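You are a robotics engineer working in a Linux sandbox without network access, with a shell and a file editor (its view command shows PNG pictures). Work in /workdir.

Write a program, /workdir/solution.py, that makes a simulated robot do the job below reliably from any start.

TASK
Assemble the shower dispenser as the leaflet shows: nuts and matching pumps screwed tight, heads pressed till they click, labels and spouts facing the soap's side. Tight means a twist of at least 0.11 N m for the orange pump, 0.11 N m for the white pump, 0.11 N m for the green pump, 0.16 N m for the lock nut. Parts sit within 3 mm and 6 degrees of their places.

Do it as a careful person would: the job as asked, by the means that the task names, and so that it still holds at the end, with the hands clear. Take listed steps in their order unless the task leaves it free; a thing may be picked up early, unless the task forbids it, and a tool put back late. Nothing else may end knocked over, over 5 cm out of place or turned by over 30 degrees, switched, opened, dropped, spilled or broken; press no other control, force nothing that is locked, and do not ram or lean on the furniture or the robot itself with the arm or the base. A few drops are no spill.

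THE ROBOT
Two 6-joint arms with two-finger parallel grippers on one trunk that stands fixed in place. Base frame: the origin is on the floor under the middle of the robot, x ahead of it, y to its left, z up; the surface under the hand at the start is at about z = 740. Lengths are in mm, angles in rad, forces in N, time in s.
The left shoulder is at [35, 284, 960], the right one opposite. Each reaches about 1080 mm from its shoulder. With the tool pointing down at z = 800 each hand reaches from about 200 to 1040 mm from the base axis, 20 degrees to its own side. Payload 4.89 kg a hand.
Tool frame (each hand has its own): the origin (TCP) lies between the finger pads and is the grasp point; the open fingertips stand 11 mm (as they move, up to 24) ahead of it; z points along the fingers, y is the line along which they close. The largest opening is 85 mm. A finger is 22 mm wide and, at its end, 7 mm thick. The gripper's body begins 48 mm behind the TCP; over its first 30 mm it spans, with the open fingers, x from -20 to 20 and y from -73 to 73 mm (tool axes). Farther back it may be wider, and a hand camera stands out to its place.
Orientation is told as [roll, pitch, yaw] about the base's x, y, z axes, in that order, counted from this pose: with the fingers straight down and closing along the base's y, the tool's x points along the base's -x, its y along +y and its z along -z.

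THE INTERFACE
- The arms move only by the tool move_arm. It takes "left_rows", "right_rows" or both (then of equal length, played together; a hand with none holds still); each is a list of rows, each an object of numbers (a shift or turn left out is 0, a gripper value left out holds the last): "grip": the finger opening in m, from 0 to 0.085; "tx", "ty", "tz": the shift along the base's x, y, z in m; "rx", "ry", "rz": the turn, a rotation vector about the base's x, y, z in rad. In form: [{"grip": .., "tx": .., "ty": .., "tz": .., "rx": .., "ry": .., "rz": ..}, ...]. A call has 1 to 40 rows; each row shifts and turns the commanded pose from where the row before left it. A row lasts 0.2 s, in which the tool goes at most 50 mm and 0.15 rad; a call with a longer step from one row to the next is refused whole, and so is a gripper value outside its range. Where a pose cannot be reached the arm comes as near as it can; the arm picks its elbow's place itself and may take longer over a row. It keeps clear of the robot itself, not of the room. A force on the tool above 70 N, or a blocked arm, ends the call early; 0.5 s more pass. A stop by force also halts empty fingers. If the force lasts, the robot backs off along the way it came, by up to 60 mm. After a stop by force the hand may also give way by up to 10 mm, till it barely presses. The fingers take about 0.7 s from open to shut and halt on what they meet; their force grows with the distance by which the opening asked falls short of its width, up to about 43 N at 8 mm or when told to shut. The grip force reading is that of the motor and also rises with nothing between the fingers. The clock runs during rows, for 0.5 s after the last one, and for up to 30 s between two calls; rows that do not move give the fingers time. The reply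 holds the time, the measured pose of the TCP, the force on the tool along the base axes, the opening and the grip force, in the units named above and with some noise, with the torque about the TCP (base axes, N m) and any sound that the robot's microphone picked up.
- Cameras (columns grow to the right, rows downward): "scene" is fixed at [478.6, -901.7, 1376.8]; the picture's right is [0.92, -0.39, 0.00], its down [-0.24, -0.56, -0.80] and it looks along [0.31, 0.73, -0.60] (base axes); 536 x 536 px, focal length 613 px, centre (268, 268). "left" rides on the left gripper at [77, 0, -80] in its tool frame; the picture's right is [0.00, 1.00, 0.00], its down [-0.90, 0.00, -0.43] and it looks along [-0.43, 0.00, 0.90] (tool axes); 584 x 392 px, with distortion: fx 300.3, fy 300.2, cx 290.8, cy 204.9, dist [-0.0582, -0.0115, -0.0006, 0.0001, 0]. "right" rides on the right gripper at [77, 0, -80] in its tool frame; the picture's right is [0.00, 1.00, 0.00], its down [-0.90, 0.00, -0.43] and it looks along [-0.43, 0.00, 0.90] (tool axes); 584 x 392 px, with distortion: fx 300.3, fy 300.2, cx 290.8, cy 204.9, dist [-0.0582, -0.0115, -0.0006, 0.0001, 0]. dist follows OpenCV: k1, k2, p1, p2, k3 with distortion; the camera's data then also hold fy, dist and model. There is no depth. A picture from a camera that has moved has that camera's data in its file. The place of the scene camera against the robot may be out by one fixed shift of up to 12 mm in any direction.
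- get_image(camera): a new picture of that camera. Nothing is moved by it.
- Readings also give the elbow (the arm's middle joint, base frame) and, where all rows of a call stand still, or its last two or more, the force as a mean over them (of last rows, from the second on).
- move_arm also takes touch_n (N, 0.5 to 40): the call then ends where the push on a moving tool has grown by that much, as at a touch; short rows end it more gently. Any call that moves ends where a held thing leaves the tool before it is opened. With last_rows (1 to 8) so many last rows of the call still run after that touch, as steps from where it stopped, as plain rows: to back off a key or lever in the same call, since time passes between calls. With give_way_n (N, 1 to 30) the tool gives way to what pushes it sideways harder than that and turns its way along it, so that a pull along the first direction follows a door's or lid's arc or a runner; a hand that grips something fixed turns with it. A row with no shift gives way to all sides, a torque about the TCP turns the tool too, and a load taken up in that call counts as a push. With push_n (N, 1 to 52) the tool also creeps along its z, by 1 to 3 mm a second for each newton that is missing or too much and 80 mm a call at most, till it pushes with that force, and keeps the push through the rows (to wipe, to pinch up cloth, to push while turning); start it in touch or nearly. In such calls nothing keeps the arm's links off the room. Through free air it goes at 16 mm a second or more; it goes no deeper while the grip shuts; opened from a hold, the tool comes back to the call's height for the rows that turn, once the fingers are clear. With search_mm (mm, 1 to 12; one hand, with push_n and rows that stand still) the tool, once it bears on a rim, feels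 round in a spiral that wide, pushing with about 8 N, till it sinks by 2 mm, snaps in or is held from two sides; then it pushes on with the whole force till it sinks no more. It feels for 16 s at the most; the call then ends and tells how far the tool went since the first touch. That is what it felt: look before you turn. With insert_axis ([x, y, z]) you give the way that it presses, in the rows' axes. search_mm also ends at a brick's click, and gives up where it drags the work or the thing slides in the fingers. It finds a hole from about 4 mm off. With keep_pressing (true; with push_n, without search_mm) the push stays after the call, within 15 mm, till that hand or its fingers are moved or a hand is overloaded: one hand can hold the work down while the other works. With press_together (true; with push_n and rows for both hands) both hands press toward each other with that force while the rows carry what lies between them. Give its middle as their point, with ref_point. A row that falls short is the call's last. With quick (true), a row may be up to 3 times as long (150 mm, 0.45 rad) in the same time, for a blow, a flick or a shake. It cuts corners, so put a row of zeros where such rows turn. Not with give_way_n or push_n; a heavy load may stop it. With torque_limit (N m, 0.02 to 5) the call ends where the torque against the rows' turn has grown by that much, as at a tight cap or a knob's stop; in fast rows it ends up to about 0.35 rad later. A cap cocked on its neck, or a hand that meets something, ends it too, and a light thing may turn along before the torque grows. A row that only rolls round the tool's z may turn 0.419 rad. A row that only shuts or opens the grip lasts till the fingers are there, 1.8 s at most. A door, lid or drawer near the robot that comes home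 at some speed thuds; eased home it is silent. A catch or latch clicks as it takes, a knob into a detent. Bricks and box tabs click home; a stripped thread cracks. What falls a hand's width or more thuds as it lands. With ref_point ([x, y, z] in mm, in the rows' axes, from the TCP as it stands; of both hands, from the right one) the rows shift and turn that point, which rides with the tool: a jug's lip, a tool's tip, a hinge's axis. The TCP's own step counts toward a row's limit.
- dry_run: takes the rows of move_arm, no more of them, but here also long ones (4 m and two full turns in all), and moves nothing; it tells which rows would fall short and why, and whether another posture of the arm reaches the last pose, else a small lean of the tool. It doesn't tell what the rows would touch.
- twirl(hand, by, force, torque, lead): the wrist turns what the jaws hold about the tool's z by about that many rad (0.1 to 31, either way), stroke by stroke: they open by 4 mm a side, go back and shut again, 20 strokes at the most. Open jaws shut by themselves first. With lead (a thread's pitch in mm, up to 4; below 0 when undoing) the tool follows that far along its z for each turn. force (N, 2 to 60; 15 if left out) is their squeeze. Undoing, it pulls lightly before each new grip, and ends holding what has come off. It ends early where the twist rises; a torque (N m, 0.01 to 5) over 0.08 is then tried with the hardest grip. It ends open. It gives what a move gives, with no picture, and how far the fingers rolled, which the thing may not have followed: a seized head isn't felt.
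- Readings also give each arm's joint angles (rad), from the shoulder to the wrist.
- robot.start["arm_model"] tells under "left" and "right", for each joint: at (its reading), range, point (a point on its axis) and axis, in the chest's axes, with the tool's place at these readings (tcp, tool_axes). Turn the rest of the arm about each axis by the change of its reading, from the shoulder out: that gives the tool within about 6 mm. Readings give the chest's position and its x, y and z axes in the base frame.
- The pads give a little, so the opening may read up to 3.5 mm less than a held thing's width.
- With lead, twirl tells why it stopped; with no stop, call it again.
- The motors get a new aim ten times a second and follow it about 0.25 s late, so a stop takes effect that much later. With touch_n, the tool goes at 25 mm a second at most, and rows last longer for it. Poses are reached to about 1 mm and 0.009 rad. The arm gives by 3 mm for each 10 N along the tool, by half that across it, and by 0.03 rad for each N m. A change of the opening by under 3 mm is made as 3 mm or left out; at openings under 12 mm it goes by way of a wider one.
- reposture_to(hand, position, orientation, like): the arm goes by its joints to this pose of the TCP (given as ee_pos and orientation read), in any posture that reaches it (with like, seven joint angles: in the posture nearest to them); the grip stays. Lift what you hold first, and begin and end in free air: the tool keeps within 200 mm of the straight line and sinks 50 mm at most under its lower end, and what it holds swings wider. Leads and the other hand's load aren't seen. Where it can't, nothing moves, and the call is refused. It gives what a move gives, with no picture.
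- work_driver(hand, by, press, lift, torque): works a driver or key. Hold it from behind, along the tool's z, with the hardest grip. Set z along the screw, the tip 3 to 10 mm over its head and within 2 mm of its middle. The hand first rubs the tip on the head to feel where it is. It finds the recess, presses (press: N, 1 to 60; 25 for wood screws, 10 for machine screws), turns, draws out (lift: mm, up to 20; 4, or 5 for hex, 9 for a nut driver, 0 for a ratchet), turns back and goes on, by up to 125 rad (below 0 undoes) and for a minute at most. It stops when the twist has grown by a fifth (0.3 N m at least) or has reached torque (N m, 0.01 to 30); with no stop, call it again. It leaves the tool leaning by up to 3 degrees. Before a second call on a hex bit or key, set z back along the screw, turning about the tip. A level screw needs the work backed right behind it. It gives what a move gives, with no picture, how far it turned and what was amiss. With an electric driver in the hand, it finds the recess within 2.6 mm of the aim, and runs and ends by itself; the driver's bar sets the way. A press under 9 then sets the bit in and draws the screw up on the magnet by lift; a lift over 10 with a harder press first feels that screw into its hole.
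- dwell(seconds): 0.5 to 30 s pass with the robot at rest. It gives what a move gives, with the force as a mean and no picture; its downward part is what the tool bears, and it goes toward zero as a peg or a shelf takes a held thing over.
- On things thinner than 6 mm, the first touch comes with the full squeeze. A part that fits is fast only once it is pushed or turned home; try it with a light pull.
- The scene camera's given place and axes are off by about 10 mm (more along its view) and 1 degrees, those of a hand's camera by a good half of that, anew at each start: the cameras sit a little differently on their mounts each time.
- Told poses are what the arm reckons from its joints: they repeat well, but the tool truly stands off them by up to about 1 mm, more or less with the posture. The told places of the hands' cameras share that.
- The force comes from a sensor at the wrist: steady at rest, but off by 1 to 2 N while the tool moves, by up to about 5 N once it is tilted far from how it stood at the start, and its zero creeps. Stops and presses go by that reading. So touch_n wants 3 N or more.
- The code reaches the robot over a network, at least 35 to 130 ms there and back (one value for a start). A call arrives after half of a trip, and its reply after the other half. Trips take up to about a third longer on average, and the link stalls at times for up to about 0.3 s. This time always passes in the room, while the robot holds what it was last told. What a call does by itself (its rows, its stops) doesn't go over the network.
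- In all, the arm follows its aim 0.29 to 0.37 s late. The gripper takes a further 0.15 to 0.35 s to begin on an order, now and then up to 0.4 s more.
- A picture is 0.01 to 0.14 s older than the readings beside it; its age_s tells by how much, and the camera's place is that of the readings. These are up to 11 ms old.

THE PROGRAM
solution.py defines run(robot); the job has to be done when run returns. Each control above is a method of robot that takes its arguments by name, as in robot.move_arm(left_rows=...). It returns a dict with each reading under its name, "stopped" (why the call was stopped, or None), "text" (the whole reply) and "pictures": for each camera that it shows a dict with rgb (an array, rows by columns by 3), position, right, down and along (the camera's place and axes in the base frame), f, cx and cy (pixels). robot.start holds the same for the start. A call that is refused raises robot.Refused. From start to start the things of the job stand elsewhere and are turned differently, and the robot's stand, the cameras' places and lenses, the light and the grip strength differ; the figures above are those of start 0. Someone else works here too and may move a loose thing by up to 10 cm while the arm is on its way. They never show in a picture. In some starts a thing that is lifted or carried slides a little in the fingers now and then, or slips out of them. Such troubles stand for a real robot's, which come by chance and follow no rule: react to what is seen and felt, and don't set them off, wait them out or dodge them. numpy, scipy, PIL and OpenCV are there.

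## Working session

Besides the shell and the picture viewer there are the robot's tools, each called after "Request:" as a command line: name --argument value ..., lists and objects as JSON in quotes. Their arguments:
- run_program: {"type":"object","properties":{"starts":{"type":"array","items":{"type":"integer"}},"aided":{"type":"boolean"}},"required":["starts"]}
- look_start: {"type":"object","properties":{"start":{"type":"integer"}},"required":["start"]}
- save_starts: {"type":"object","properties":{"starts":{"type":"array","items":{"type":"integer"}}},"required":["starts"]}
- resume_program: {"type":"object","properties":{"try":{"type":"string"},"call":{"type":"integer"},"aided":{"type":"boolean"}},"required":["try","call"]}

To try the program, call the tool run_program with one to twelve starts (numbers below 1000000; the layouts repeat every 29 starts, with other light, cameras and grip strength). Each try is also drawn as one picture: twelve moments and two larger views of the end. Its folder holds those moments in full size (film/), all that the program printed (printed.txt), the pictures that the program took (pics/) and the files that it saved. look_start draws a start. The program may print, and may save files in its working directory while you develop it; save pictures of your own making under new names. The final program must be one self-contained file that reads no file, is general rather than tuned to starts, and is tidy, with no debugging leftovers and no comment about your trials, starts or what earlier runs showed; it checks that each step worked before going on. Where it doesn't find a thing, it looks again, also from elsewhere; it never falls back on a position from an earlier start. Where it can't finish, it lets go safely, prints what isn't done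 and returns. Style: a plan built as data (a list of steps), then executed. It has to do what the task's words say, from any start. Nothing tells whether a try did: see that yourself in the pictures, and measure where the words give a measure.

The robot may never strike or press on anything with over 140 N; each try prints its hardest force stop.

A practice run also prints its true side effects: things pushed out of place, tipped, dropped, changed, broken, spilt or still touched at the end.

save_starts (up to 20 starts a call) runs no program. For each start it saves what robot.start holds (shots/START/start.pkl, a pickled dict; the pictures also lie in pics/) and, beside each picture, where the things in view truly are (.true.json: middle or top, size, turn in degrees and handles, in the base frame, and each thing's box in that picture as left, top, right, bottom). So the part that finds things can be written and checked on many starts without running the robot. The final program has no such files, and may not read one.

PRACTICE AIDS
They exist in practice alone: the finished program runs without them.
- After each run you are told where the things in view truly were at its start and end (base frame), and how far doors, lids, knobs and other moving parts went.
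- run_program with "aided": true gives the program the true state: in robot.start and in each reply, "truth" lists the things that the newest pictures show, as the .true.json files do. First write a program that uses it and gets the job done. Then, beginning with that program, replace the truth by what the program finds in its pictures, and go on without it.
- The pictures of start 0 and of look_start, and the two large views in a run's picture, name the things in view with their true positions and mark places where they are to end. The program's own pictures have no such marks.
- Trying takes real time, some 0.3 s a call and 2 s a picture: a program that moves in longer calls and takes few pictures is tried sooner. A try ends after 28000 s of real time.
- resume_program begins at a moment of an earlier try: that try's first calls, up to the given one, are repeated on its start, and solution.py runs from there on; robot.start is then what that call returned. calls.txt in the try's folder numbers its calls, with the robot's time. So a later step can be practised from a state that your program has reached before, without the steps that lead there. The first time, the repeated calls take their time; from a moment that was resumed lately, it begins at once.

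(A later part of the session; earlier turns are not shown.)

```bash
cd /workdir && ls && wc -l src/*.py && cat mk.sh dev/res.sh dev/log.py
```

```text
__pycache__
dev
mk.sh
pics
runs
shots
solution.py
src
src_old1
start0
tab.py
   92 src/a_geom.py
  100 src/b_kin.py
   95 src/c_solid.py
   61 src/d_parts.py
  211 src/e_view.py
   79 src/f_calib.py
  159 src/g_world.py
  163 src/g_z_find.py
  161 src/h_hand.py
  177 src/i_plan.py
  451 src/k_job.py
 1749 total
#!/bin/bash
cd /workdir; cat src/*.py "$@" > solution.py; python -m py_compile solution.py
#!/bin/bash
# usage: res.sh [run-prefix call]  -> builds a logging solution, resuming from that state if given
cd /workdir
if [ -n "$1" ]; then f=$(ls /workdir/runs/$1*/s$(printf %04d $2).pkl | head -1); sed -i "s#^RESUME=.*#RESUME='$f'#" dev/log.py; echo $f; else sed -i "s#^RESUME=.*#RESUME=None#" dev/log.py; fi
./mk.sh dev/log.py

import pickle,time,os
np.set_printoptions(suppress=True,linewidth=200,precision=2,legacy='1.25')
RESUME='/workdir/runs/023_start0/s0163.pkl'
_S={'n':0}
def note(*w): print(f"[{_S['n']} {_S['job'].hands[0].link.readings['time_s']:.0f}s]",*w,flush=True)
_call=Link.call
def call(self,control,**a):
    _S['n']+=1
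    r=_call(self,control,**a)
    if control not in('move_arm','get_image') or r.get('heard') or (r.get('stopped') and 'touch_n' not in a):
        h=a.get('hand') or [k for k in a if k.endswith('_rows')][0][:-5]
        note(control,{k:v for k,v in a.items() if not k.endswith('_rows')},'->',r[h+'_ee_pos'],r[h+'_orientation'],r[h+'_gripper_width'],{k:r[k] for k in ('heard','fingers rolled','strokes','stopped') if r.get(k)})
    if control=='get_image': self.pic=r['pictures'][a['camera']]
    return r
Link.call=call
_look=Hand.look
def look(self):
    v=_look(self);p=dict(self.link.pic);p['rgb']=cv2.imencode('.png',p['rgb'])[1]
    th=[(t.kind.name,t.pose) for t in _S['job'].world.placed()]+([(self.load.thing.kind.name,self.pose@self.load.hold)] if self.load else [])
    pickle.dump(dict(pic=p,tool=self.pose,opening=self.opening,mount=self.mount,hand=self.name,things=th),open(f"v{_S['n']:04d}.pkl",'wb'))
    return v
Hand.look=look
_init=Lookout.__init__
def init(self,robot):
    global PLAN_FROM
    _S['job']=self
    if RESUME:
        st=pickle.load(open(RESUME,'rb'));robot.start.setdefault('arm_model',st['model']);_S['n']=st['n']
    _init(self,robot)
    if RESUME:
        self.world=World([Thing(KINDS[n],p,s) for n,p,s in st['things']],st['table'],st['wall'],st['side']);self.tours=st['tours'];_S['skip']=st['done']
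        for h,m in zip(self.hands,st['mounts']): h.mount=m
        real=self.survey
        def once(): self.survey=real
        self.survey=once
Lookout.__init__=init
_attempt=Job.attempt
def attempt(self,action,*a):
    _S['done']=_S.get('done',0)+1
    if _S['done']<=_S.get('skip',0): return
    W=self.world
    pickle.dump(dict(things=[(t.kind.name,t.pose,t.seat) for t in W.things],mounts=[h.mount for h in self.hands],wall=W.wall,side=W.side,table=W.table,tours=self.tours,n=_S['n'],done=_S['done']-1,model=self.hands[0].link.readings['arm_model']),open(f"s{_S['n']:04d}.pkl",'wb'))
    note('=====',action.__name__,*a)
    return _attempt(self,action,*a)
Job.attempt=attempt
_run=run
def run(robot):
    import contextlib,sys
    class T:
        def write(s,x):
            f.write(x);f.flush()
            if x.startswith(('Mishap','Giving','Not ','Done')): out.write(f"[{_S['n']}] {x}\n")
        def flush(s): pass
    out=sys.stdout;f=open('log.txt','w');t0=time.time()
    with contextlib.redirect_stdout(T()): _run(robot)
    print(f"calls {_S['n']}, real {time.time()-t0:.0f}s, cpu {time.process_time():.0f}s")
```

```bash
cd /workdir && cat src/g_world.py src/d_parts.py
```

```text
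# ---------------------------------------------------------------- the things of the job

@dataclass(eq=False)
class Grasp:
    pose: np.ndarray  # of the tool in the thing's frame
    width: float
    cost: float
    seats: bool  # it is firm and exact enough for seating the thing

    @property
    def wide(self):
        return min(self.width + 14, OPEN)

    @property
    def loose(self):
        return min(self.width + 8, OPEN)


def grasps(height, width, yaws, depths, tilts=range(-45, 46, 15), sides=(0,), frame=shift(), seats=True):
    """Ways to close on a thing at this height, the fingertips reaching past it by one of the depths."""
    return [Grasp(frame @ shift(z=height) @ turn(z=np.radians(yaw)) @ shift(x=side) @ turn(y=np.radians(tilt)) @ DOWN
                  @ shift(z=depth - fingertip(width)), width, 0.05 * rank + 0.01 * abs(side) + (not seats), seats)
            for yaw in yaws for tilt in tilts for side in sides for rank, depth in enumerate(depths)]


@dataclass(eq=False)
class Kind:
    name: str
    shape: Shape
    grasps: list = ()
    rests: tuple = (shift(),)  # how it lies on the table, and how else after a fall
    turns: int = 1  # how many turns about z leave it alike
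    labelled: bool = False  # only a label tells its four sides apart
    clear: float = 0.7  # the share of its edges that shows in most light
    entry: float = 0.0  # from how far above its seat it is lowered
    drop: float = 0.0  # how far above its seat it may be let go
    lean: float = 1.4  # how far the tool may lean when it sets it there
    perch: float = 0.0  # how far above its seat it stands till it is screwed or pressed home
    mate: Shape = None  # what it goes onto, in the seat's frame

    def fit(self, pose, views, reach, others):
        """The pose, up to about `reach` from this one along the table, that fits the views best, and how well."""
        radius = np.linalg.norm(np.ptp(carry(pose, self.shape.points)[:, :2], axis=0)) / 2
        if abs(pose[2, 2]) > 0.9:
            return fit_edges(self.shape, pose, views, (reach, reach, 0, 0, 0, reach / radius), others)
        frame = shift(*pose[:3, 3]) @ turn(z=np.arctan2(pose[1, 2], pose[0, 2]))  # lying, maybe propped up
        return fit_edges(self.shape, pose, views, (reach, reach, 0.8 * reach, 0, reach / 60, reach / radius), others, frame)


COLOURS = ("orange", "white", "green")
LYING = turn(y=np.pi / 2)
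QUARTERS = range(0, 360, 90)
FINE_TILTS = range(-40, 41, 8)
ACROSS = [side * tilt for tilt in range(45, 136, 15) for side in (1, -1)]
PUMP_GRASPS = (grasps(0, 2 * COLLAR, (0, 180), (10, 7), range(-150, 151, 15))
               + grasps(0, 2 * COLLAR, (-15, 15, 165, 195), (6,), ACROSS, seats=False)
               + grasps(11, 17.8, (90, 270), (3,), range(-16, 17, 8), frame=inverse(LYING), seats=False)
               + grasps(-23, 10, (0, 180), (7,), ACROSS, seats=False))
KINDS = {kind.name: kind for kind in (
    Kind("rack", RACK),
    Kind("holder", HOLDER, turns=2, clear=0.58),
    Kind("bar rest", BAR_REST, turns=2),
    *(Kind(colour + " bottle", bottle_shape(colour), grasps(90, 47.4, QUARTERS, (14, 9)),
           (shift(), shift(z=23.6) @ LYING), labelled=True, entry=75) for colour in COLOURS),
    Kind("bar", BAR, grasps(2.5, 39.6, (0, 180), (4, 1), range(-30, 31, 10)), (shift(z=11.5), shift()),
         turns=2, entry=42, drop=2.5),
    Kind("nut", NUT, grasps(7, 23.5, range(0, 360, 20), (4.5, 3, 1.5), range(-30, 31, 15)), (shift(), shift(z=11.7) @ LYING),
         turns=6, clear=0.8, entry=25, lean=0.02, perch=6, mate=STUD),
    *(Kind(colour + " pump", pump_shape(colour), PUMP_GRASPS, (shift(z=COLLAR) @ LYING,),
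           turns=24, entry=72, perch=14.5, mate=NECK) for colour in COLOURS),
    Kind("head", HEAD, grasps(15, 23.8, ACROSS, (8,)),
         entry=20, lean=0.02, perch=4.7, mate=STEM),
    Kind("dish", DISH, grasps(13, 74.2, (90, 270), (4.5, 3), FINE_TILTS, (0, -8, 8)) + grasps(11, 53.6, (0, 180), (5,)),
         turns=2, clear=0.62, entry=25, drop=1.5),
    Kind("soap", SOAP, grasps(15, 60.8, (90, 270), (4,), FINE_TILTS, (0, -6, 6)) + grasps(15, 39.2, (0, 180), (4,)),
         turns=2, entry=30, drop=5))}
INVENTORY = ("rack", "bar", "orange bottle", "green bottle", "white bottle", "dish", "soap", "holder",
             "head", "head", "head", "orange pump", "green pump", "nut", "nut", "white pump")
TALLEST, STANDS = 190.0, 275.0  # the heights of the finished dispenser and of the stands behind it


@dataclass(eq=False)
class Thing:
    kind: Kind
    pose: np.ndarray = None  # None while it is in a hand or lost
    seat: np.ndarray = None  # its pose in the rack's frame, once it is mounted

    @property
    def middle(self):
        return carry(self.pose, self.kind.shape.middle)

    @property
    def top(self):
        return np.r_[self.middle[:2], carry(self.pose, self.kind.shape.points)[:, 2].max()]


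@dataclass(eq=False)
class World:
    """What is known to lie on the table."""
    things: list
    table: list = ()  # points (x, y) that are known to be on the table
    wall: tuple = ((0.0,), (2000.0,))  # for some y, the x at which the stands at the back begin
    side: float = -np.inf  # the y at which the side table begins

    @property
    def rack(self):
        return self.named("rack")[0]

    def wall_at(self, y):
        return np.interp(y, *self.wall)

    def named(self, name):
        return [thing for thing in self.things if thing.kind.name == name]

    def placed(self, *skip):
        return [thing for thing in self.things if thing.pose is not None and thing not in skip]

    def loose(self):
        """The parts that lie on the table."""
        return [thing for thing in self.placed() if thing.kind.grasps and thing.seat is None]

    def bodies(self, *skip):
        return [(thing.kind.shape, thing.pose) for thing in self.placed(*skip)]

    def changed(self, without=(), more=()):
        """A world like this one in which to try something out."""
        return replace(self, things=[thing for thing in self.things if thing not in without] + list(more))

    def place(self, thing, pose):
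        """Notes where the thing is, or that it is lost. What is mounted goes with the rack."""
        thing.pose = pose
        for part in self.things if thing is self.rack else ():
            if part.seat is not None:
                part.pose = None if pose is None else pose @ part.seat

    def mount(self, thing, seat):
        thing.pose, thing.seat = self.rack.pose @ seat, seat

    def at(self, name, seat):
        """The thing of this name that is mounted at this seat or stands over it, or None."""
        return next((thing for thing in self.named(name)
                     if thing.seat is not None and abs(thing.seat - seat)[:2, 3].max() < 10), None)

    def gaps(self, spheres, *skip):
        """For each set of spheres, the least distance from the things and the stands."""
        height = spheres[..., 2] - spheres[..., 3] - TABLE
        recess = np.clip(0.15 * (spheres[..., 2] - TABLE), 0, 35)
        gaps = np.maximum(self.wall_at(spheres[..., 1]) + recess - spheres[..., 0] - spheres[..., 3], height - STANDS + 18)
        low = height < TALLEST + FAR
        near = spheres[low]
        gaps[low] = np.min([gaps[low]] + [shape.gaps(pose, near) for shape, pose in self.bodies(*skip)], 0)
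        return gaps.min(-1).clip(max=FAR)


def heights(spheres):
    """For each set of spheres, the least distance from the table."""
    return (spheres[..., 2] - spheres[..., 3]).min(-1) - TABLE


# The rack's frame: x along the pockets, the tray toward -y, the origin on the table under the middle pocket.
PITCH, POST, FLOOR, TRAY = 72.0, 126.0, 6.0, -66.0
SHOULDER, BOTTLE_TOP, STUD_TOP, BAR_THICKNESS = 100.0, 126.0, 125.3, 5.0
COLLAR = 14.2  # the radius of a pump's collar


def rack_shape():
    solids = [Solid(280, 66, 0, 5.5, y=2.4, colour="steel", traced=False),
              Solid(99.7, 69, 0, 5.5, y=-65.1, colour="steel", traced=False),
              Solid(280, 1.8, 5.5, 65.6, y=34.7, traced=False)]
    rim = [(140, 33.8), (140, -30.6), (49.8, -30.6), (49.8, -99.6), (0, -99.6)]
    lip = [(12, 28.1), (38.5, 28.1), (38.5, -28.1), (12, -28.1), (12, -31.1), (41.5, -31.1), (41.5, 31.1), (12, 31.1)]
    curves = [outline(280, 1.8, 0, 65.6, y=34.7), outline(200.4, 56.4, 0, 21.1)]
    for side in (-1, 1):
        solids += [cylinder(11.5, 5.5, 106.5, x=side * POST), cylinder(5.8, 106.5, STUD_TOP, x=side * POST),
                   Solid(200.4, 3, 5.5, 21.1, y=side * 26.7, traced=False),
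                   Solid(3, 62.2, 5.5, 12.1, x=side * 40, y=TRAY, traced=False)]
        curves += [np.array([(side * 140, 33.8, 65.6)] + [(side * x, y, 5.5) for x, y in rim]),
                   np.array([(side * x, TRAY + y, 12.1) for x, y in lip + lip[:1]]),
                   outline(15.6, 50.4, 0, 21.1, side * PITCH / 2)]
    for x in (-PITCH, 0, PITCH):
        curves.append(outline(50.4, 50.4, 0, 21.1, x))
        solids += [Solid(3, 50.4, 5.5, 21.1, x=x + side * 26.7, traced=False) for side in (-1, 1)]
    return Shape(solids, curves)


def bottle_shape(colour):
    """The label is on the face toward -y."""
    return Shape([Solid(47.2, 47.2, 0, SHOULDER, corner=4.5, edge=3, colour=colour + " black"),
                  cylinder(22, SHOULDER, BOTTLE_TOP)], [ring(16.5, BOTTLE_TOP), ring(22, BOTTLE_TOP)])


def pump_shape(colour):
    """The origin is the middle of the collar, the stem points along z."""
    return Shape([cylinder(2 * COLLAR, -8.9, 8.9, edge=1, colour=colour), cylinder(13.6, 8.9, 17, colour=colour),
                  cylinder(7.5, 17, 25.7, edge=1.5, colour=colour), cylinder(10, -25, -8.9, colour="white"),
                  cylinder(5, -71, -25, colour="white")])


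RACK = rack_shape()
BAR = Shape([Solid(279.5, 39.6, 0, BAR_THICKNESS, corner=8, colour="black")],
            [ring(25.3, BAR_THICKNESS, x) for x in (-PITCH, 0, PITCH)]
            + [ring(7.8, BAR_THICKNESS, x) for x in (-POST, POST)])
BAR_REST = Shape([Solid(85, 14, 0, 12)] + [Solid(11, 60, 0, 12, x=x) for x in (-37, 37)])
NUT = Shape([cylinder(23.5, 0, 14, colour="steel", traced=False)], [ring(22.8, 14), ring(6, 14)])
HEAD = Shape([cylinder(23.8, 11, 20.8, edge=1.5, colour="black"), cylinder(16.5, 0, 11, colour="black"),
              Solid(6.8, 21.6, 13.2, 20, corner=1, edge=1, y=-18.8, colour="black")])  # the spout points to -y
DISH = Shape([Solid(74.2, 53.6, 3, 16, corner=8, colour="teal"), Solid(70, 50, 0, 3, corner=6, traced=False)],
             [outline(69, 48.5, 5.5, 16)])
SOAP = Shape([Solid(60.8, 39.2, 0, 21.5, corner=5.8, edge=4, colour="pink")])
HOLDER = Shape([Solid(189.5, 46.5, 69, 74, corner=6), Solid(189.5, 69.5, 0, 6.5, corner=2, blends=True)]
               + [Solid(7.5, 46.5, 6.5, 69, x=x) for x in (-90, 90)]
               + [cylinder(16, 72, 73.5, x=x, colour="creased", traced=False) for x in (-60, 0, 60)],
               [ring(14, 74, x) for x in (-60, 0, 60)])

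# What nuts, pumps and heads go onto, each in the frame of the part when it is home.
STUD = Shape([cylinder(5.8, 0.5, 14.3)], [ring(5.8, 14.3)])
NECK = Shape([cylinder(22, -16, 4.5)], [ring(16.5, 4.5), ring(22, 4.5)])
STEM = Shape([cylinder(2 * COLLAR, -26.7, -8.9, edge=1), cylinder(13.6, -8.9, -0.8), cylinder(7.5, -0.8, 7.9, edge=1.5)])
```

```bash
cd /workdir && sed -n 1,420p src/k_job.py
```

```text
# ---------------------------------------------------------------- moving and looking

def note(*words):
    pass


# Poses from which a hand looks over its half of the table: x, y outward from that half's middle, z, yaw, pitch.
TOUR = ((700, 200, 1040, 0, 0), (820, 180, 1040, 0, -0.15), (720, 0, 1040, 0.8, 0), (620, 0, 1000, 0, -0.35),
        (740, 0, 1060, 0, 0.3), (700, -200, 1040, 0, 0), (800, -200, 1040, -0.3, -0.15), (720, 0, 1040, -0.8, 0),
        (780, 0, 1010, -1.7, 0), (880, -200, 1040, -2.45, 0), (900, -20, 1040, -2.45, 0), (900, 170, 1040, -2.45, 0))
HALVES = {"left": 150.0, "right": -360.0}
LABELLED = 0.65  # the evidence above which a side bears the label


class Lookout:
    """Moves the hands about and keeps track of where things are."""

    def __init__(self, robot):
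        link = Link(robot)
        self.hands = [Hand(link, name) for name in HANDS]
        self.world = World([Thing(KINDS[name]) for name in INVENTORY])
        self.tours = 0

    def park(self, hand):
        goal = tool_pose(430, hand.side * 560, 1120)
        if distance(hand.pose, goal) > 20:
            path = route(self.world, hand, goal)
            if not path:
                raise Failed("the hand has no way back")
            hand.move(path)

    def visit(self, hand, goals, opening=None, room=8.0):
        """Goes to the first of these poses to which there is a clear path. Tells if there was one."""
        for goal in goals:
            path = route(self.world, hand, goal, opening or 0.0, room)
            if path:
                self.park(self.hands[hand is self.hands[0]])
                hand.move(path, opening)
                return True
        return False

    def travel(self, hand, goal, opening=None):
        if not self.visit(hand, [goal], opening, room=-1.0):
            raise Failed("there is no clear path")

    def look_down(self, hand, point, near, opening=None):
        """A view from straight above the point, the hand turned as in the pose `near`; none if it can't get there."""
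        if hand.load and hand.load.thing.kind.labelled and tilts_of(near) > 0.3:
            return []  # an open bottle stays upright
        heading = np.arctan2(near[1, 1], near[0, 1]) - np.pi / 2
        over = tool_pose(*point, heading) @ shift(x=-CAMERA[0])
        goals = [hand.arm.within_reach(shift(z=up) @ over) for up in (80, 120, 160, 200)]
        return [hand.look()] if self.visit(hand, goals, opening) else []

    def look_at(self, hands, point, outward):
        """A view of a point on a face that looks this way; none if none of these hands gets there."""
        poses = vantages(self.world, point, outward)
        return next(([hand.look()] for hand in hands if self.visit(hand, poses)), [])

    def tour(self):
        """Views of the whole table, each time from other places. The first tour calibrates the cameras."""
        views, swing = [], np.sin(2.0 * self.tours)
        for hand in self.hands[::-1]:
            own = []
            for x, y, z, yaw, pitch in TOUR:
                pose = tool_pose(x, HALVES[hand.name] + hand.side * y + 60 * swing, z, hand.side * yaw + 0.3 * swing, pitch)
                if self.visit(hand, [hand.arm.within_reach(shift(z=up) @ pose) for up in (0, 50)], OPEN):
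                    own.append(hand.look())
            if not self.tours:
                hand.mount = calibrate(own)
                for view in own:
                    view.remount(hand.mount)
            wood = table_colour(own)
            for view in own:
                view.wood = wood
            views += own
        self.tours += 1
        return views

    def survey(self):
        """Looks over the table, and finds what is lost or no longer where it was."""
        world, views = self.world, self.tour()
        for thing in [thing for thing in world.placed() if thing.seat is None and thing.kind.name in INVENTORY]:
            others = world.bodies(thing)
            pose, share = thing.kind.fit(thing.pose, nearest(views, thing.middle, others), 2.0, others)
            note("verify", thing.kind.name, (pose - thing.pose)[:3, 3].round(1), round(share, 2))
            world.place(thing, pose if share > thing.kind.clear - 0.1 else None)
        lost = [thing for thing in world.things if thing.pose is None and thing.seat is None]
        self.find(lost, views)
        if any(thing.pose is None for thing in lost):
            views += self.tour()
            self.find(lost, views)
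        for thing in lost:
            note("found", thing.kind.name, thing.pose is not None and (thing.pose[:3, 3].round(1), round(np.degrees(yaw_of(thing.pose)))))
            if thing.kind.labelled and thing.pose is not None:
                self.find_label(thing, views)

    def find(self, lost, views):
        world = self.world
        finder = Finder(views, world)
        finder.find([thing for thing in lost if thing.kind.name in ("rack", "bar")])
        if world.rack.pose is None:
            return
        if not world.table:
            world.wall, world.side = finder.bounds()
            world.things += [Thing(KINDS["bar rest"], shift(*bar.pose[:2, 3], TABLE) @ turn(z=yaw_of(bar.pose)))
                             for bar in world.named("bar") if bar.pose is not None]
        finder.find(lost)
        finder.find(lost, fallen=True)
        world.table = world.table or [thing.pose[:2, 3] for thing in world.placed()]

    def find_label(self, bottle, views):
        """Turns the bottle's frame so that its label is toward -y."""
        bodies = self.world.bodies(bottle)
        evidence = label_evidence(bottle, views, bodies)
        for side in np.flatnonzero(np.isnan(evidence)):
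            if np.isnan(evidence).sum() > 1 and not (evidence > LABELLED).any():
                face = bottle.pose @ turn(z=side * np.pi / 2)
                views = views + self.look_at(self.hands[::-1], carry(face, (0, -25, 50)), -face[:3, 1])
                evidence = label_evidence(bottle, views, bodies)
        note("label", bottle.kind.name, evidence.round(2))
        bottle.pose = bottle.pose @ turn(z=np.nan_to_num(evidence, nan=LABELLED).argmax() * np.pi / 2)

    def measure(self, thing, views, reach=4.0):
        """Fits the thing to these close views. It must be there in the newest one that would show it."""
        kind, others = thing.kind, self.world.bodies(thing)
        views = [view for view in views if in_sight(view, trace(view, kind.shape, thing.pose)[0], others).sum() > 30]
        if views:
            pose = kind.fit(thing.pose, views, reach, others)[0]
            share = kind.fit(pose, views[-1:], 0.5, others)[1]
            note("measure", kind.name, len(views), (pose - thing.pose)[:3, 3].round(2), rotation_between(thing.pose, pose).round(3), round(share, 2))
            if share < kind.clear - 0.25:
                raise Failed(f"the {kind.name} is not where it was")
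            self.world.place(thing, pose)


# ---------------------------------------------------------------- taking things and setting them down

class Handler(Lookout):
    """Takes things from the table and puts them back."""

    pull = 0  # how far the rack is about to be drawn toward the robot

    def close_in(self, thing, hand, grasp):
        """Shuts the fingers on the thing. Returns the tool's pose that was meant."""
        views = self.look_down(hand, thing.top, thing.pose @ grasp.pose, grasp.wide)
        self.travel(hand, thing.pose @ grasp.pose @ shift(z=-STANDOFF), grasp.wide)
        self.measure(thing if thing.seat is None else self.world.rack, views + [hand.look()])
        goal = thing.pose @ grasp.pose
        hand.move(line(hand.aim, goal @ shift(z=-STANDOFF / 2)))
        if hand.feel(goal, 8) and distance(hand.pose, goal) > 2.5:
            raise Failed(f"the fingers met something on their way round the {thing.kind.name}")
        hand.grip(grasp.width - 10)
        note("gripped", thing.kind.name, hand.opening, hand.force, (inverse(goal) @ hand.pose)[:3, 3].round(2))
        if abs(hand.opening - grasp.width + 1) > 4:
            raise Failed(f"the fingers missed the {thing.kind.name}")
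        return goal

    def take(self, thing, way):
        hand, grasp = way.hand, way.grasp
        note("take", thing.kind.name, hand.name, "tilts", tilts_of(thing.pose @ grasp.pose).round(2), tilts_of(way.goal @ grasp.pose).round(2), "width", grasp.width, "to", way.goal[:3, 3].round())
        off = inverse(self.close_in(thing, hand, grasp)) @ hand.pose
        hold = inverse(grasp.pose @ shift(x=off[0, 3], z=off[2, 3]) @ turn(y=off[0, 2]))
        hand.load = Load(thing, grasp, hold, hand.look())
        rise = RISE if thing.seat is None else thing.kind.entry
        thing.pose = thing.seat = None
        hand.move([hand.arm.within_reach(pose) for pose in line(hand.aim, shift(z=rise) @ hand.aim, 8)], rest=0)

    def withdraw(self, hand, opening):
        """Opens the fingers and draws them straight back."""
        hand.load = None
        hand.grip(opening)
        hand.move([hand.arm.within_reach(pose) for pose in line(hand.aim, hand.aim @ shift(z=-STANDOFF), 15)])

    def set_down(self, hand, pose):
        load = hand.load
        self.travel(hand, hand.arm.within_reach(shift(z=RISE) @ pose @ inverse(load.hold)))
        hand.look()
        hand.move(line(hand.aim, shift(z=RISE - 5) @ pose @ inverse(load.hold)))
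        hand.feel(shift(z=-3) @ pose @ inverse(load.hold), 4, 3)
        load.thing.pose = pose
        self.withdraw(hand, load.grasp.loose)

    def clear(self, things, depth=0):
        """Sets these things aside."""
        if things is None or depth > 2:
            raise Failed("there is no room for the hand")
        for thing in things:
            self.set_aside(thing, self.free(thing, depth + 1))

    def free(self, thing, depth=0):
        """The costs of taking the thing, once what hinders that has been set aside."""
        def costs(world):
            return taking_costs(world, self.hands, thing)

        self.clear(hinderers(self.world, thing, thing.middle, costs), depth)
        return costs(self.world)

    def set_aside(self, thing, taking, onward=None):
        way = stopover(self.world.changed(more=self.foreseen(self.pull)), self.hands, thing, taking, onward)
        if way is None:
            raise Failed(f"there is no place to set the {thing.kind.name} down")
        self.take(thing, way)
        self.set_down(way.hand, way.goal)

    def foreseen(self, pull):
        """The rack along its way if it is drawn this far, and then the plan's parts as they will stand."""
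        rack = self.world.rack
        way = line(rack.pose, shift(x=-pull) @ rack.pose)
        return ([Thing(rack.kind, pose, shift()) for pose in way]
                + [Thing(KINDS[step.part], way[-1] @ step.seat, step.seat) for step in PLAN if step.action != "draw"])

    def fetch(self, name, seat):
        """Takes a part of this name so that it can be seated, by way of a stopover if need be."""
        world, hands = self.world, self.hands
        for _ in range(4):
            askew = world.at(name, seat)
            parts = [askew] if askew else [thing for thing in world.loose() if thing.kind.name == name]
            if not parts or world.rack.pose is None:
                raise Failed(f"no {name} or no rack is in sight")
            goal = world.rack.pose @ seat

            def seating(world):
                return seating_costs(world, hands, parts[0], goal)

            self.clear(hinderers(world, parts[0], goal[:3, 3], seating))
            onward = seating(world.changed(without=parts))
            takings = {thing: taking_costs(world, hands, thing) for thing in parts}
            thing = min(parts, key=lambda part: ((takings[part] + onward).min(), takings[part].min()))
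            taking = self.free(thing)
            way = cheapest(hands, thing, taking + seating_costs(world, hands, thing, goal), alike(thing.kind, goal))
            if way:
                self.take(thing, way)
                return way
            self.set_aside(thing, taking, onward.min(0))
        raise Failed(f"the {name} can't be taken to its seat")

    def empty_hands(self):
        """Puts back what the hands hold, and draws them out from between the things."""
        for hand in self.hands:
            load = hand.load
            if load and hand.opening > load.grasp.width - 5:
                self.set_down(hand, load.origin)
            elif load or hand.pose[2, 3] < TABLE + TALLEST + FAR:
                self.withdraw(hand, hand.opening + 8)


# ---------------------------------------------------------------- the plan

@dataclass(eq=False)
class Step:
    action: str  # a method of Job
    part: str
    seat: np.ndarray  # the part's pose in the rack's frame when the step is done
    lead: float = 0.0  # of its thread
    torque: float = 0.0

    def __str__(self):
        return f"{self.action} the {self.part} at x = {self.seat[0, 3]:.0f} mm of the rack"


POCKETS = tuple(zip(COLOURS, (-PITCH, 0.0, PITCH)))
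PLAN = (*(Step("lay", colour + " bottle", shift(x, 0, FLOOR)) for colour, x in POCKETS),
        Step("lay", "bar", shift(0, 0, FLOOR + SHOULDER)),
        Step("draw", "white bottle", shift(0, 0, FLOOR)),
        *(Step("screw", "nut", shift(x, 0, 111), lead=1.0, torque=0.22) for x in (-POST, POST)),
        *(Step("screw", colour + " pump", shift(x, 0, 127.5), lead=3.6, torque=0.16) for colour, x in POCKETS),
        *(Step("press", "head", shift(x, 0, 145.3)) for _, x in POCKETS),
        Step("lay", "dish", shift(0, TRAY, FLOOR)),
        Step("lay", "soap", shift(0, TRAY, FLOOR + 3)))
PUSHES = (15, 25, 35, 45, 52)  # the forces with which a head is pressed till it clicks
ATTEMPTS = 4
MOST_PULL = 98  # how far the rack may be drawn toward the robot


class Job(Handler):
    """Carries out the plan's steps."""

    def make_room(self):
        """Sets aside what lies in the rack's way, and what the growing dispenser would hem in."""
        world, hands = self.world, self.hands
        if world.rack.pose is None:
            raise Failed("the rack is not in sight")
        foreseen = self.foreseen(self.pull)
        for thing in world.loose():
            last = max(number for number, part in enumerate(foreseen) if part.kind is thing.kind)
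            bare = world.changed(without=world.loose(), more=[thing])
            swept = self.pull and World(foreseen).gaps(carry_spheres(thing.pose, thing.kind.shape.spheres))[0] < 6
            hemmed = not possible(taking_costs(bare.changed(more=foreseen[:last]), hands, thing))
            if swept or hemmed and possible(taking_costs(bare, hands, thing)):
                self.set_aside(thing, self.free(thing))

    def buildable(self, pull):
        """Whether a hand gets to every open seat if the rack is drawn this far."""
        world = self.world
        built = world.changed(without=[thing for thing in world.things if thing.kind.grasps or thing is world.rack])
        for part in self.foreseen(pull):
            if part.kind.grasps and not world.at(part.kind.name, part.seat):
                if not possible(seating_costs(built, self.hands, part, part.pose)):
                    return False
            built.things.append(part)
        return True

    def draw(self, step):
        """If some seats are out of reach, draws the rack toward the robot by a part that stands in it."""
        world = self.world
        self.pull = next((pull for pull in range(0, MOST_PULL, 7) if self.buildable(pull - 5)), 0)
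        note("pull", self.pull)
        if self.pull:
            self.make_room()
            thing = world.at(step.part, step.seat)
            way = cheapest(self.hands, thing, grasp_costs(world, self.hands, thing, [thing.pose], 0, 0.3, 0.6), [thing.pose])
            if way is None:
                raise Failed("the rack can't be drawn nearer")
            start = self.close_in(thing, way.hand, way.grasp)
            way.hand.move(line(start, shift(x=-self.pull) @ start, 4))
            world.place(world.rack, shift(x=2 - self.pull) @ world.rack.pose)
            self.pull = 0
            self.withdraw(way.hand, way.grasp.loose)
            self.measure(world.rack, [way.hand.look()])
            self.make_room()

    def insert(self, step):
        """Sets the step's part on its seat, or on its thread or stem. Returns the way; the fingers still hold it."""
        world, kind = self.world, KINDS[step.part]
        way = self.fetch(step.part, step.seat)
        hand, load, seat = way.hand, way.hand.load, inverse(world.rack.pose) @ way.goal
        above = shift(z=kind.perch + kind.entry)
        views = self.look_down(hand, way.goal[:3, 3] + UP * 10, way.goal @ inverse(load.hold))
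        self.travel(hand, hand.arm.within_reach(above @ way.goal @ inverse(load.hold)))
        views.append(hand.look())
        self.measure(world.rack, views, 2.0)
        home = world.rack.pose @ seat
        if kind.mate:
            home, share = fit_edges(kind.mate, home, views, (1, 1, 0, 0, 0, 0))
            note("mate", (home - world.rack.pose @ seat)[:3, 3].round(2), round(share, 2))
        goal = home @ inverse(load.hold)
        hand.move(line(hand.aim, above @ goal, 10))
        for _ in range(4):
            hand.feel(shift(z=goal[2, 3] - 3 - hand.aim[2, 3]) @ hand.aim, 4, 3)
            note("lowered", (hand.pose - goal)[:3, 3].round(2))
            if hand.pose[2, 3] - goal[2, 3] < kind.perch + kind.drop + 3.5:
                world.mount(load.thing, shift(z=kind.perch) @ inverse(world.rack.pose) @ home)
                hand.load = None
                return way
            hand.search(8, 3)
        hand.move(line(hand.aim, above @ goal, 10))
        raise Failed(f"the {step.part} does not go in")

    def hold_upright(self, step):
        """Gets the step's part onto its thread or stem, and the fingers round it from straight above."""
        world = self.world
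        if not world.at(step.part, step.seat):
            way = self.insert(step)
            if tilts_of(way.hand.pose) < 0.03:
                return way
            self.withdraw(way.hand, way.grasp.loose)
        thing = world.at(step.part, step.seat)
        way = upright_way(world, self.hands, thing)
        if way is None:
            raise Failed(f"the {step.part} can't be gripped from above")
        world.mount(thing, inverse(world.rack.pose) @ way.goal)
        self.close_in(thing, way.hand, way.grasp)
        way.hand.feel(shift(z=-5) @ way.hand.aim, 4, 2)
        return way

    def inspect(self, step, way):
        """Lets go of the step's part and looks at it, also from the front. Returns how far it is off its seat."""
        world, hand, kind = self.world, way.hand, KINDS[step.part]
        thing, rack = world.at(step.part, step.seat), world.rack
        self.withdraw(hand, way.grasp.loose)
        front = carry(rack.pose @ step.seat, (0, kind.shape.low[1] - 3, kind.shape.high[2]))
        views = [hand.look()] + self.look_at([hand], front, -rack.pose[:3, 1])
        self.measure(rack, views, 2.0)
        spread, others = (1.5, 1.5, 2.5, 0.01, 0.01, 0.05 * (kind.turns < 3)), world.bodies(thing)
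        home = shift(z=step.seat[2, 3] - thing.seat[2, 3]) @ thing.pose
        pose, share = max((fit_edges(kind.shape, shift(z=up) @ home, views, spread, others) for up in {0, kind.perch}),
                          key=lambda fit: fit[1])
        world.mount(thing, inverse(rack.pose) @ shift(*pose[:3, 3]) @ turn(z=yaw_of(pose)))
        note("inspect", step.part, len(views), (thing.seat - step.seat)[:3, 3].round(2), rotation_between(home, pose).round(3), round(share, 2))
        if kind.labelled:
            note("label", label_evidence(thing, views, others))
        if kind.labelled and label_evidence(thing, views, others)[0] < LABELLED / 2:
            self.find_label(thing, views)
            world.mount(thing, inverse(rack.pose) @ thing.pose)
            if abs(yaw_of(thing.seat)) > 1:
                raise Failed(f"the label of the {step.part} faces the wrong way")
        return np.linalg.norm((thing.seat - step.seat)[:3, 3]) if share > kind.clear - 0.3 else np.inf

    def lay(self, step):
        if self.inspect(step, self.insert(step)) > 4:
            raise Failed(f"the {step.part} does not sit right")

    def screw(self, step):
        way = self.hold_upright(step)
        hand, home = way.hand, (self.world.rack.pose @ step.seat @ way.grasp.pose)[2, 3]
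        for _ in range(6):
            left = (hand.pose[2, 3] - home) / step.lead * 2 * np.pi
            stopped = hand.twirl(float(np.clip(left + 2, 6, 31)), step.torque, step.lead * bool(left > -2))
            note("twirled", round(hand.pose[2, 3] - home, 2))
            if stopped:
                break
        if self.inspect(step, way) > 4 or "torque" not in str(stopped):
            raise Failed(f"the {step.part} is not screwed tight")

    def press(self, step):
        way = self.hold_upright(step)
        hand = way.hand
        snapped = any(hand.push(force) for force in PUSHES)
        if not snapped:
            self.withdraw(hand, way.grasp.loose)
            hand.grip(0)
            hand.feel(hand.aim @ shift(z=STANDOFF), 4)
            snapped = any(hand.push(force) for force in PUSHES[1:])
        if self.inspect(step, way) > (4.5 if snapped else 2.5):
            raise Failed("the head has not clicked home")

    def attempt(self, action, *arguments):
```

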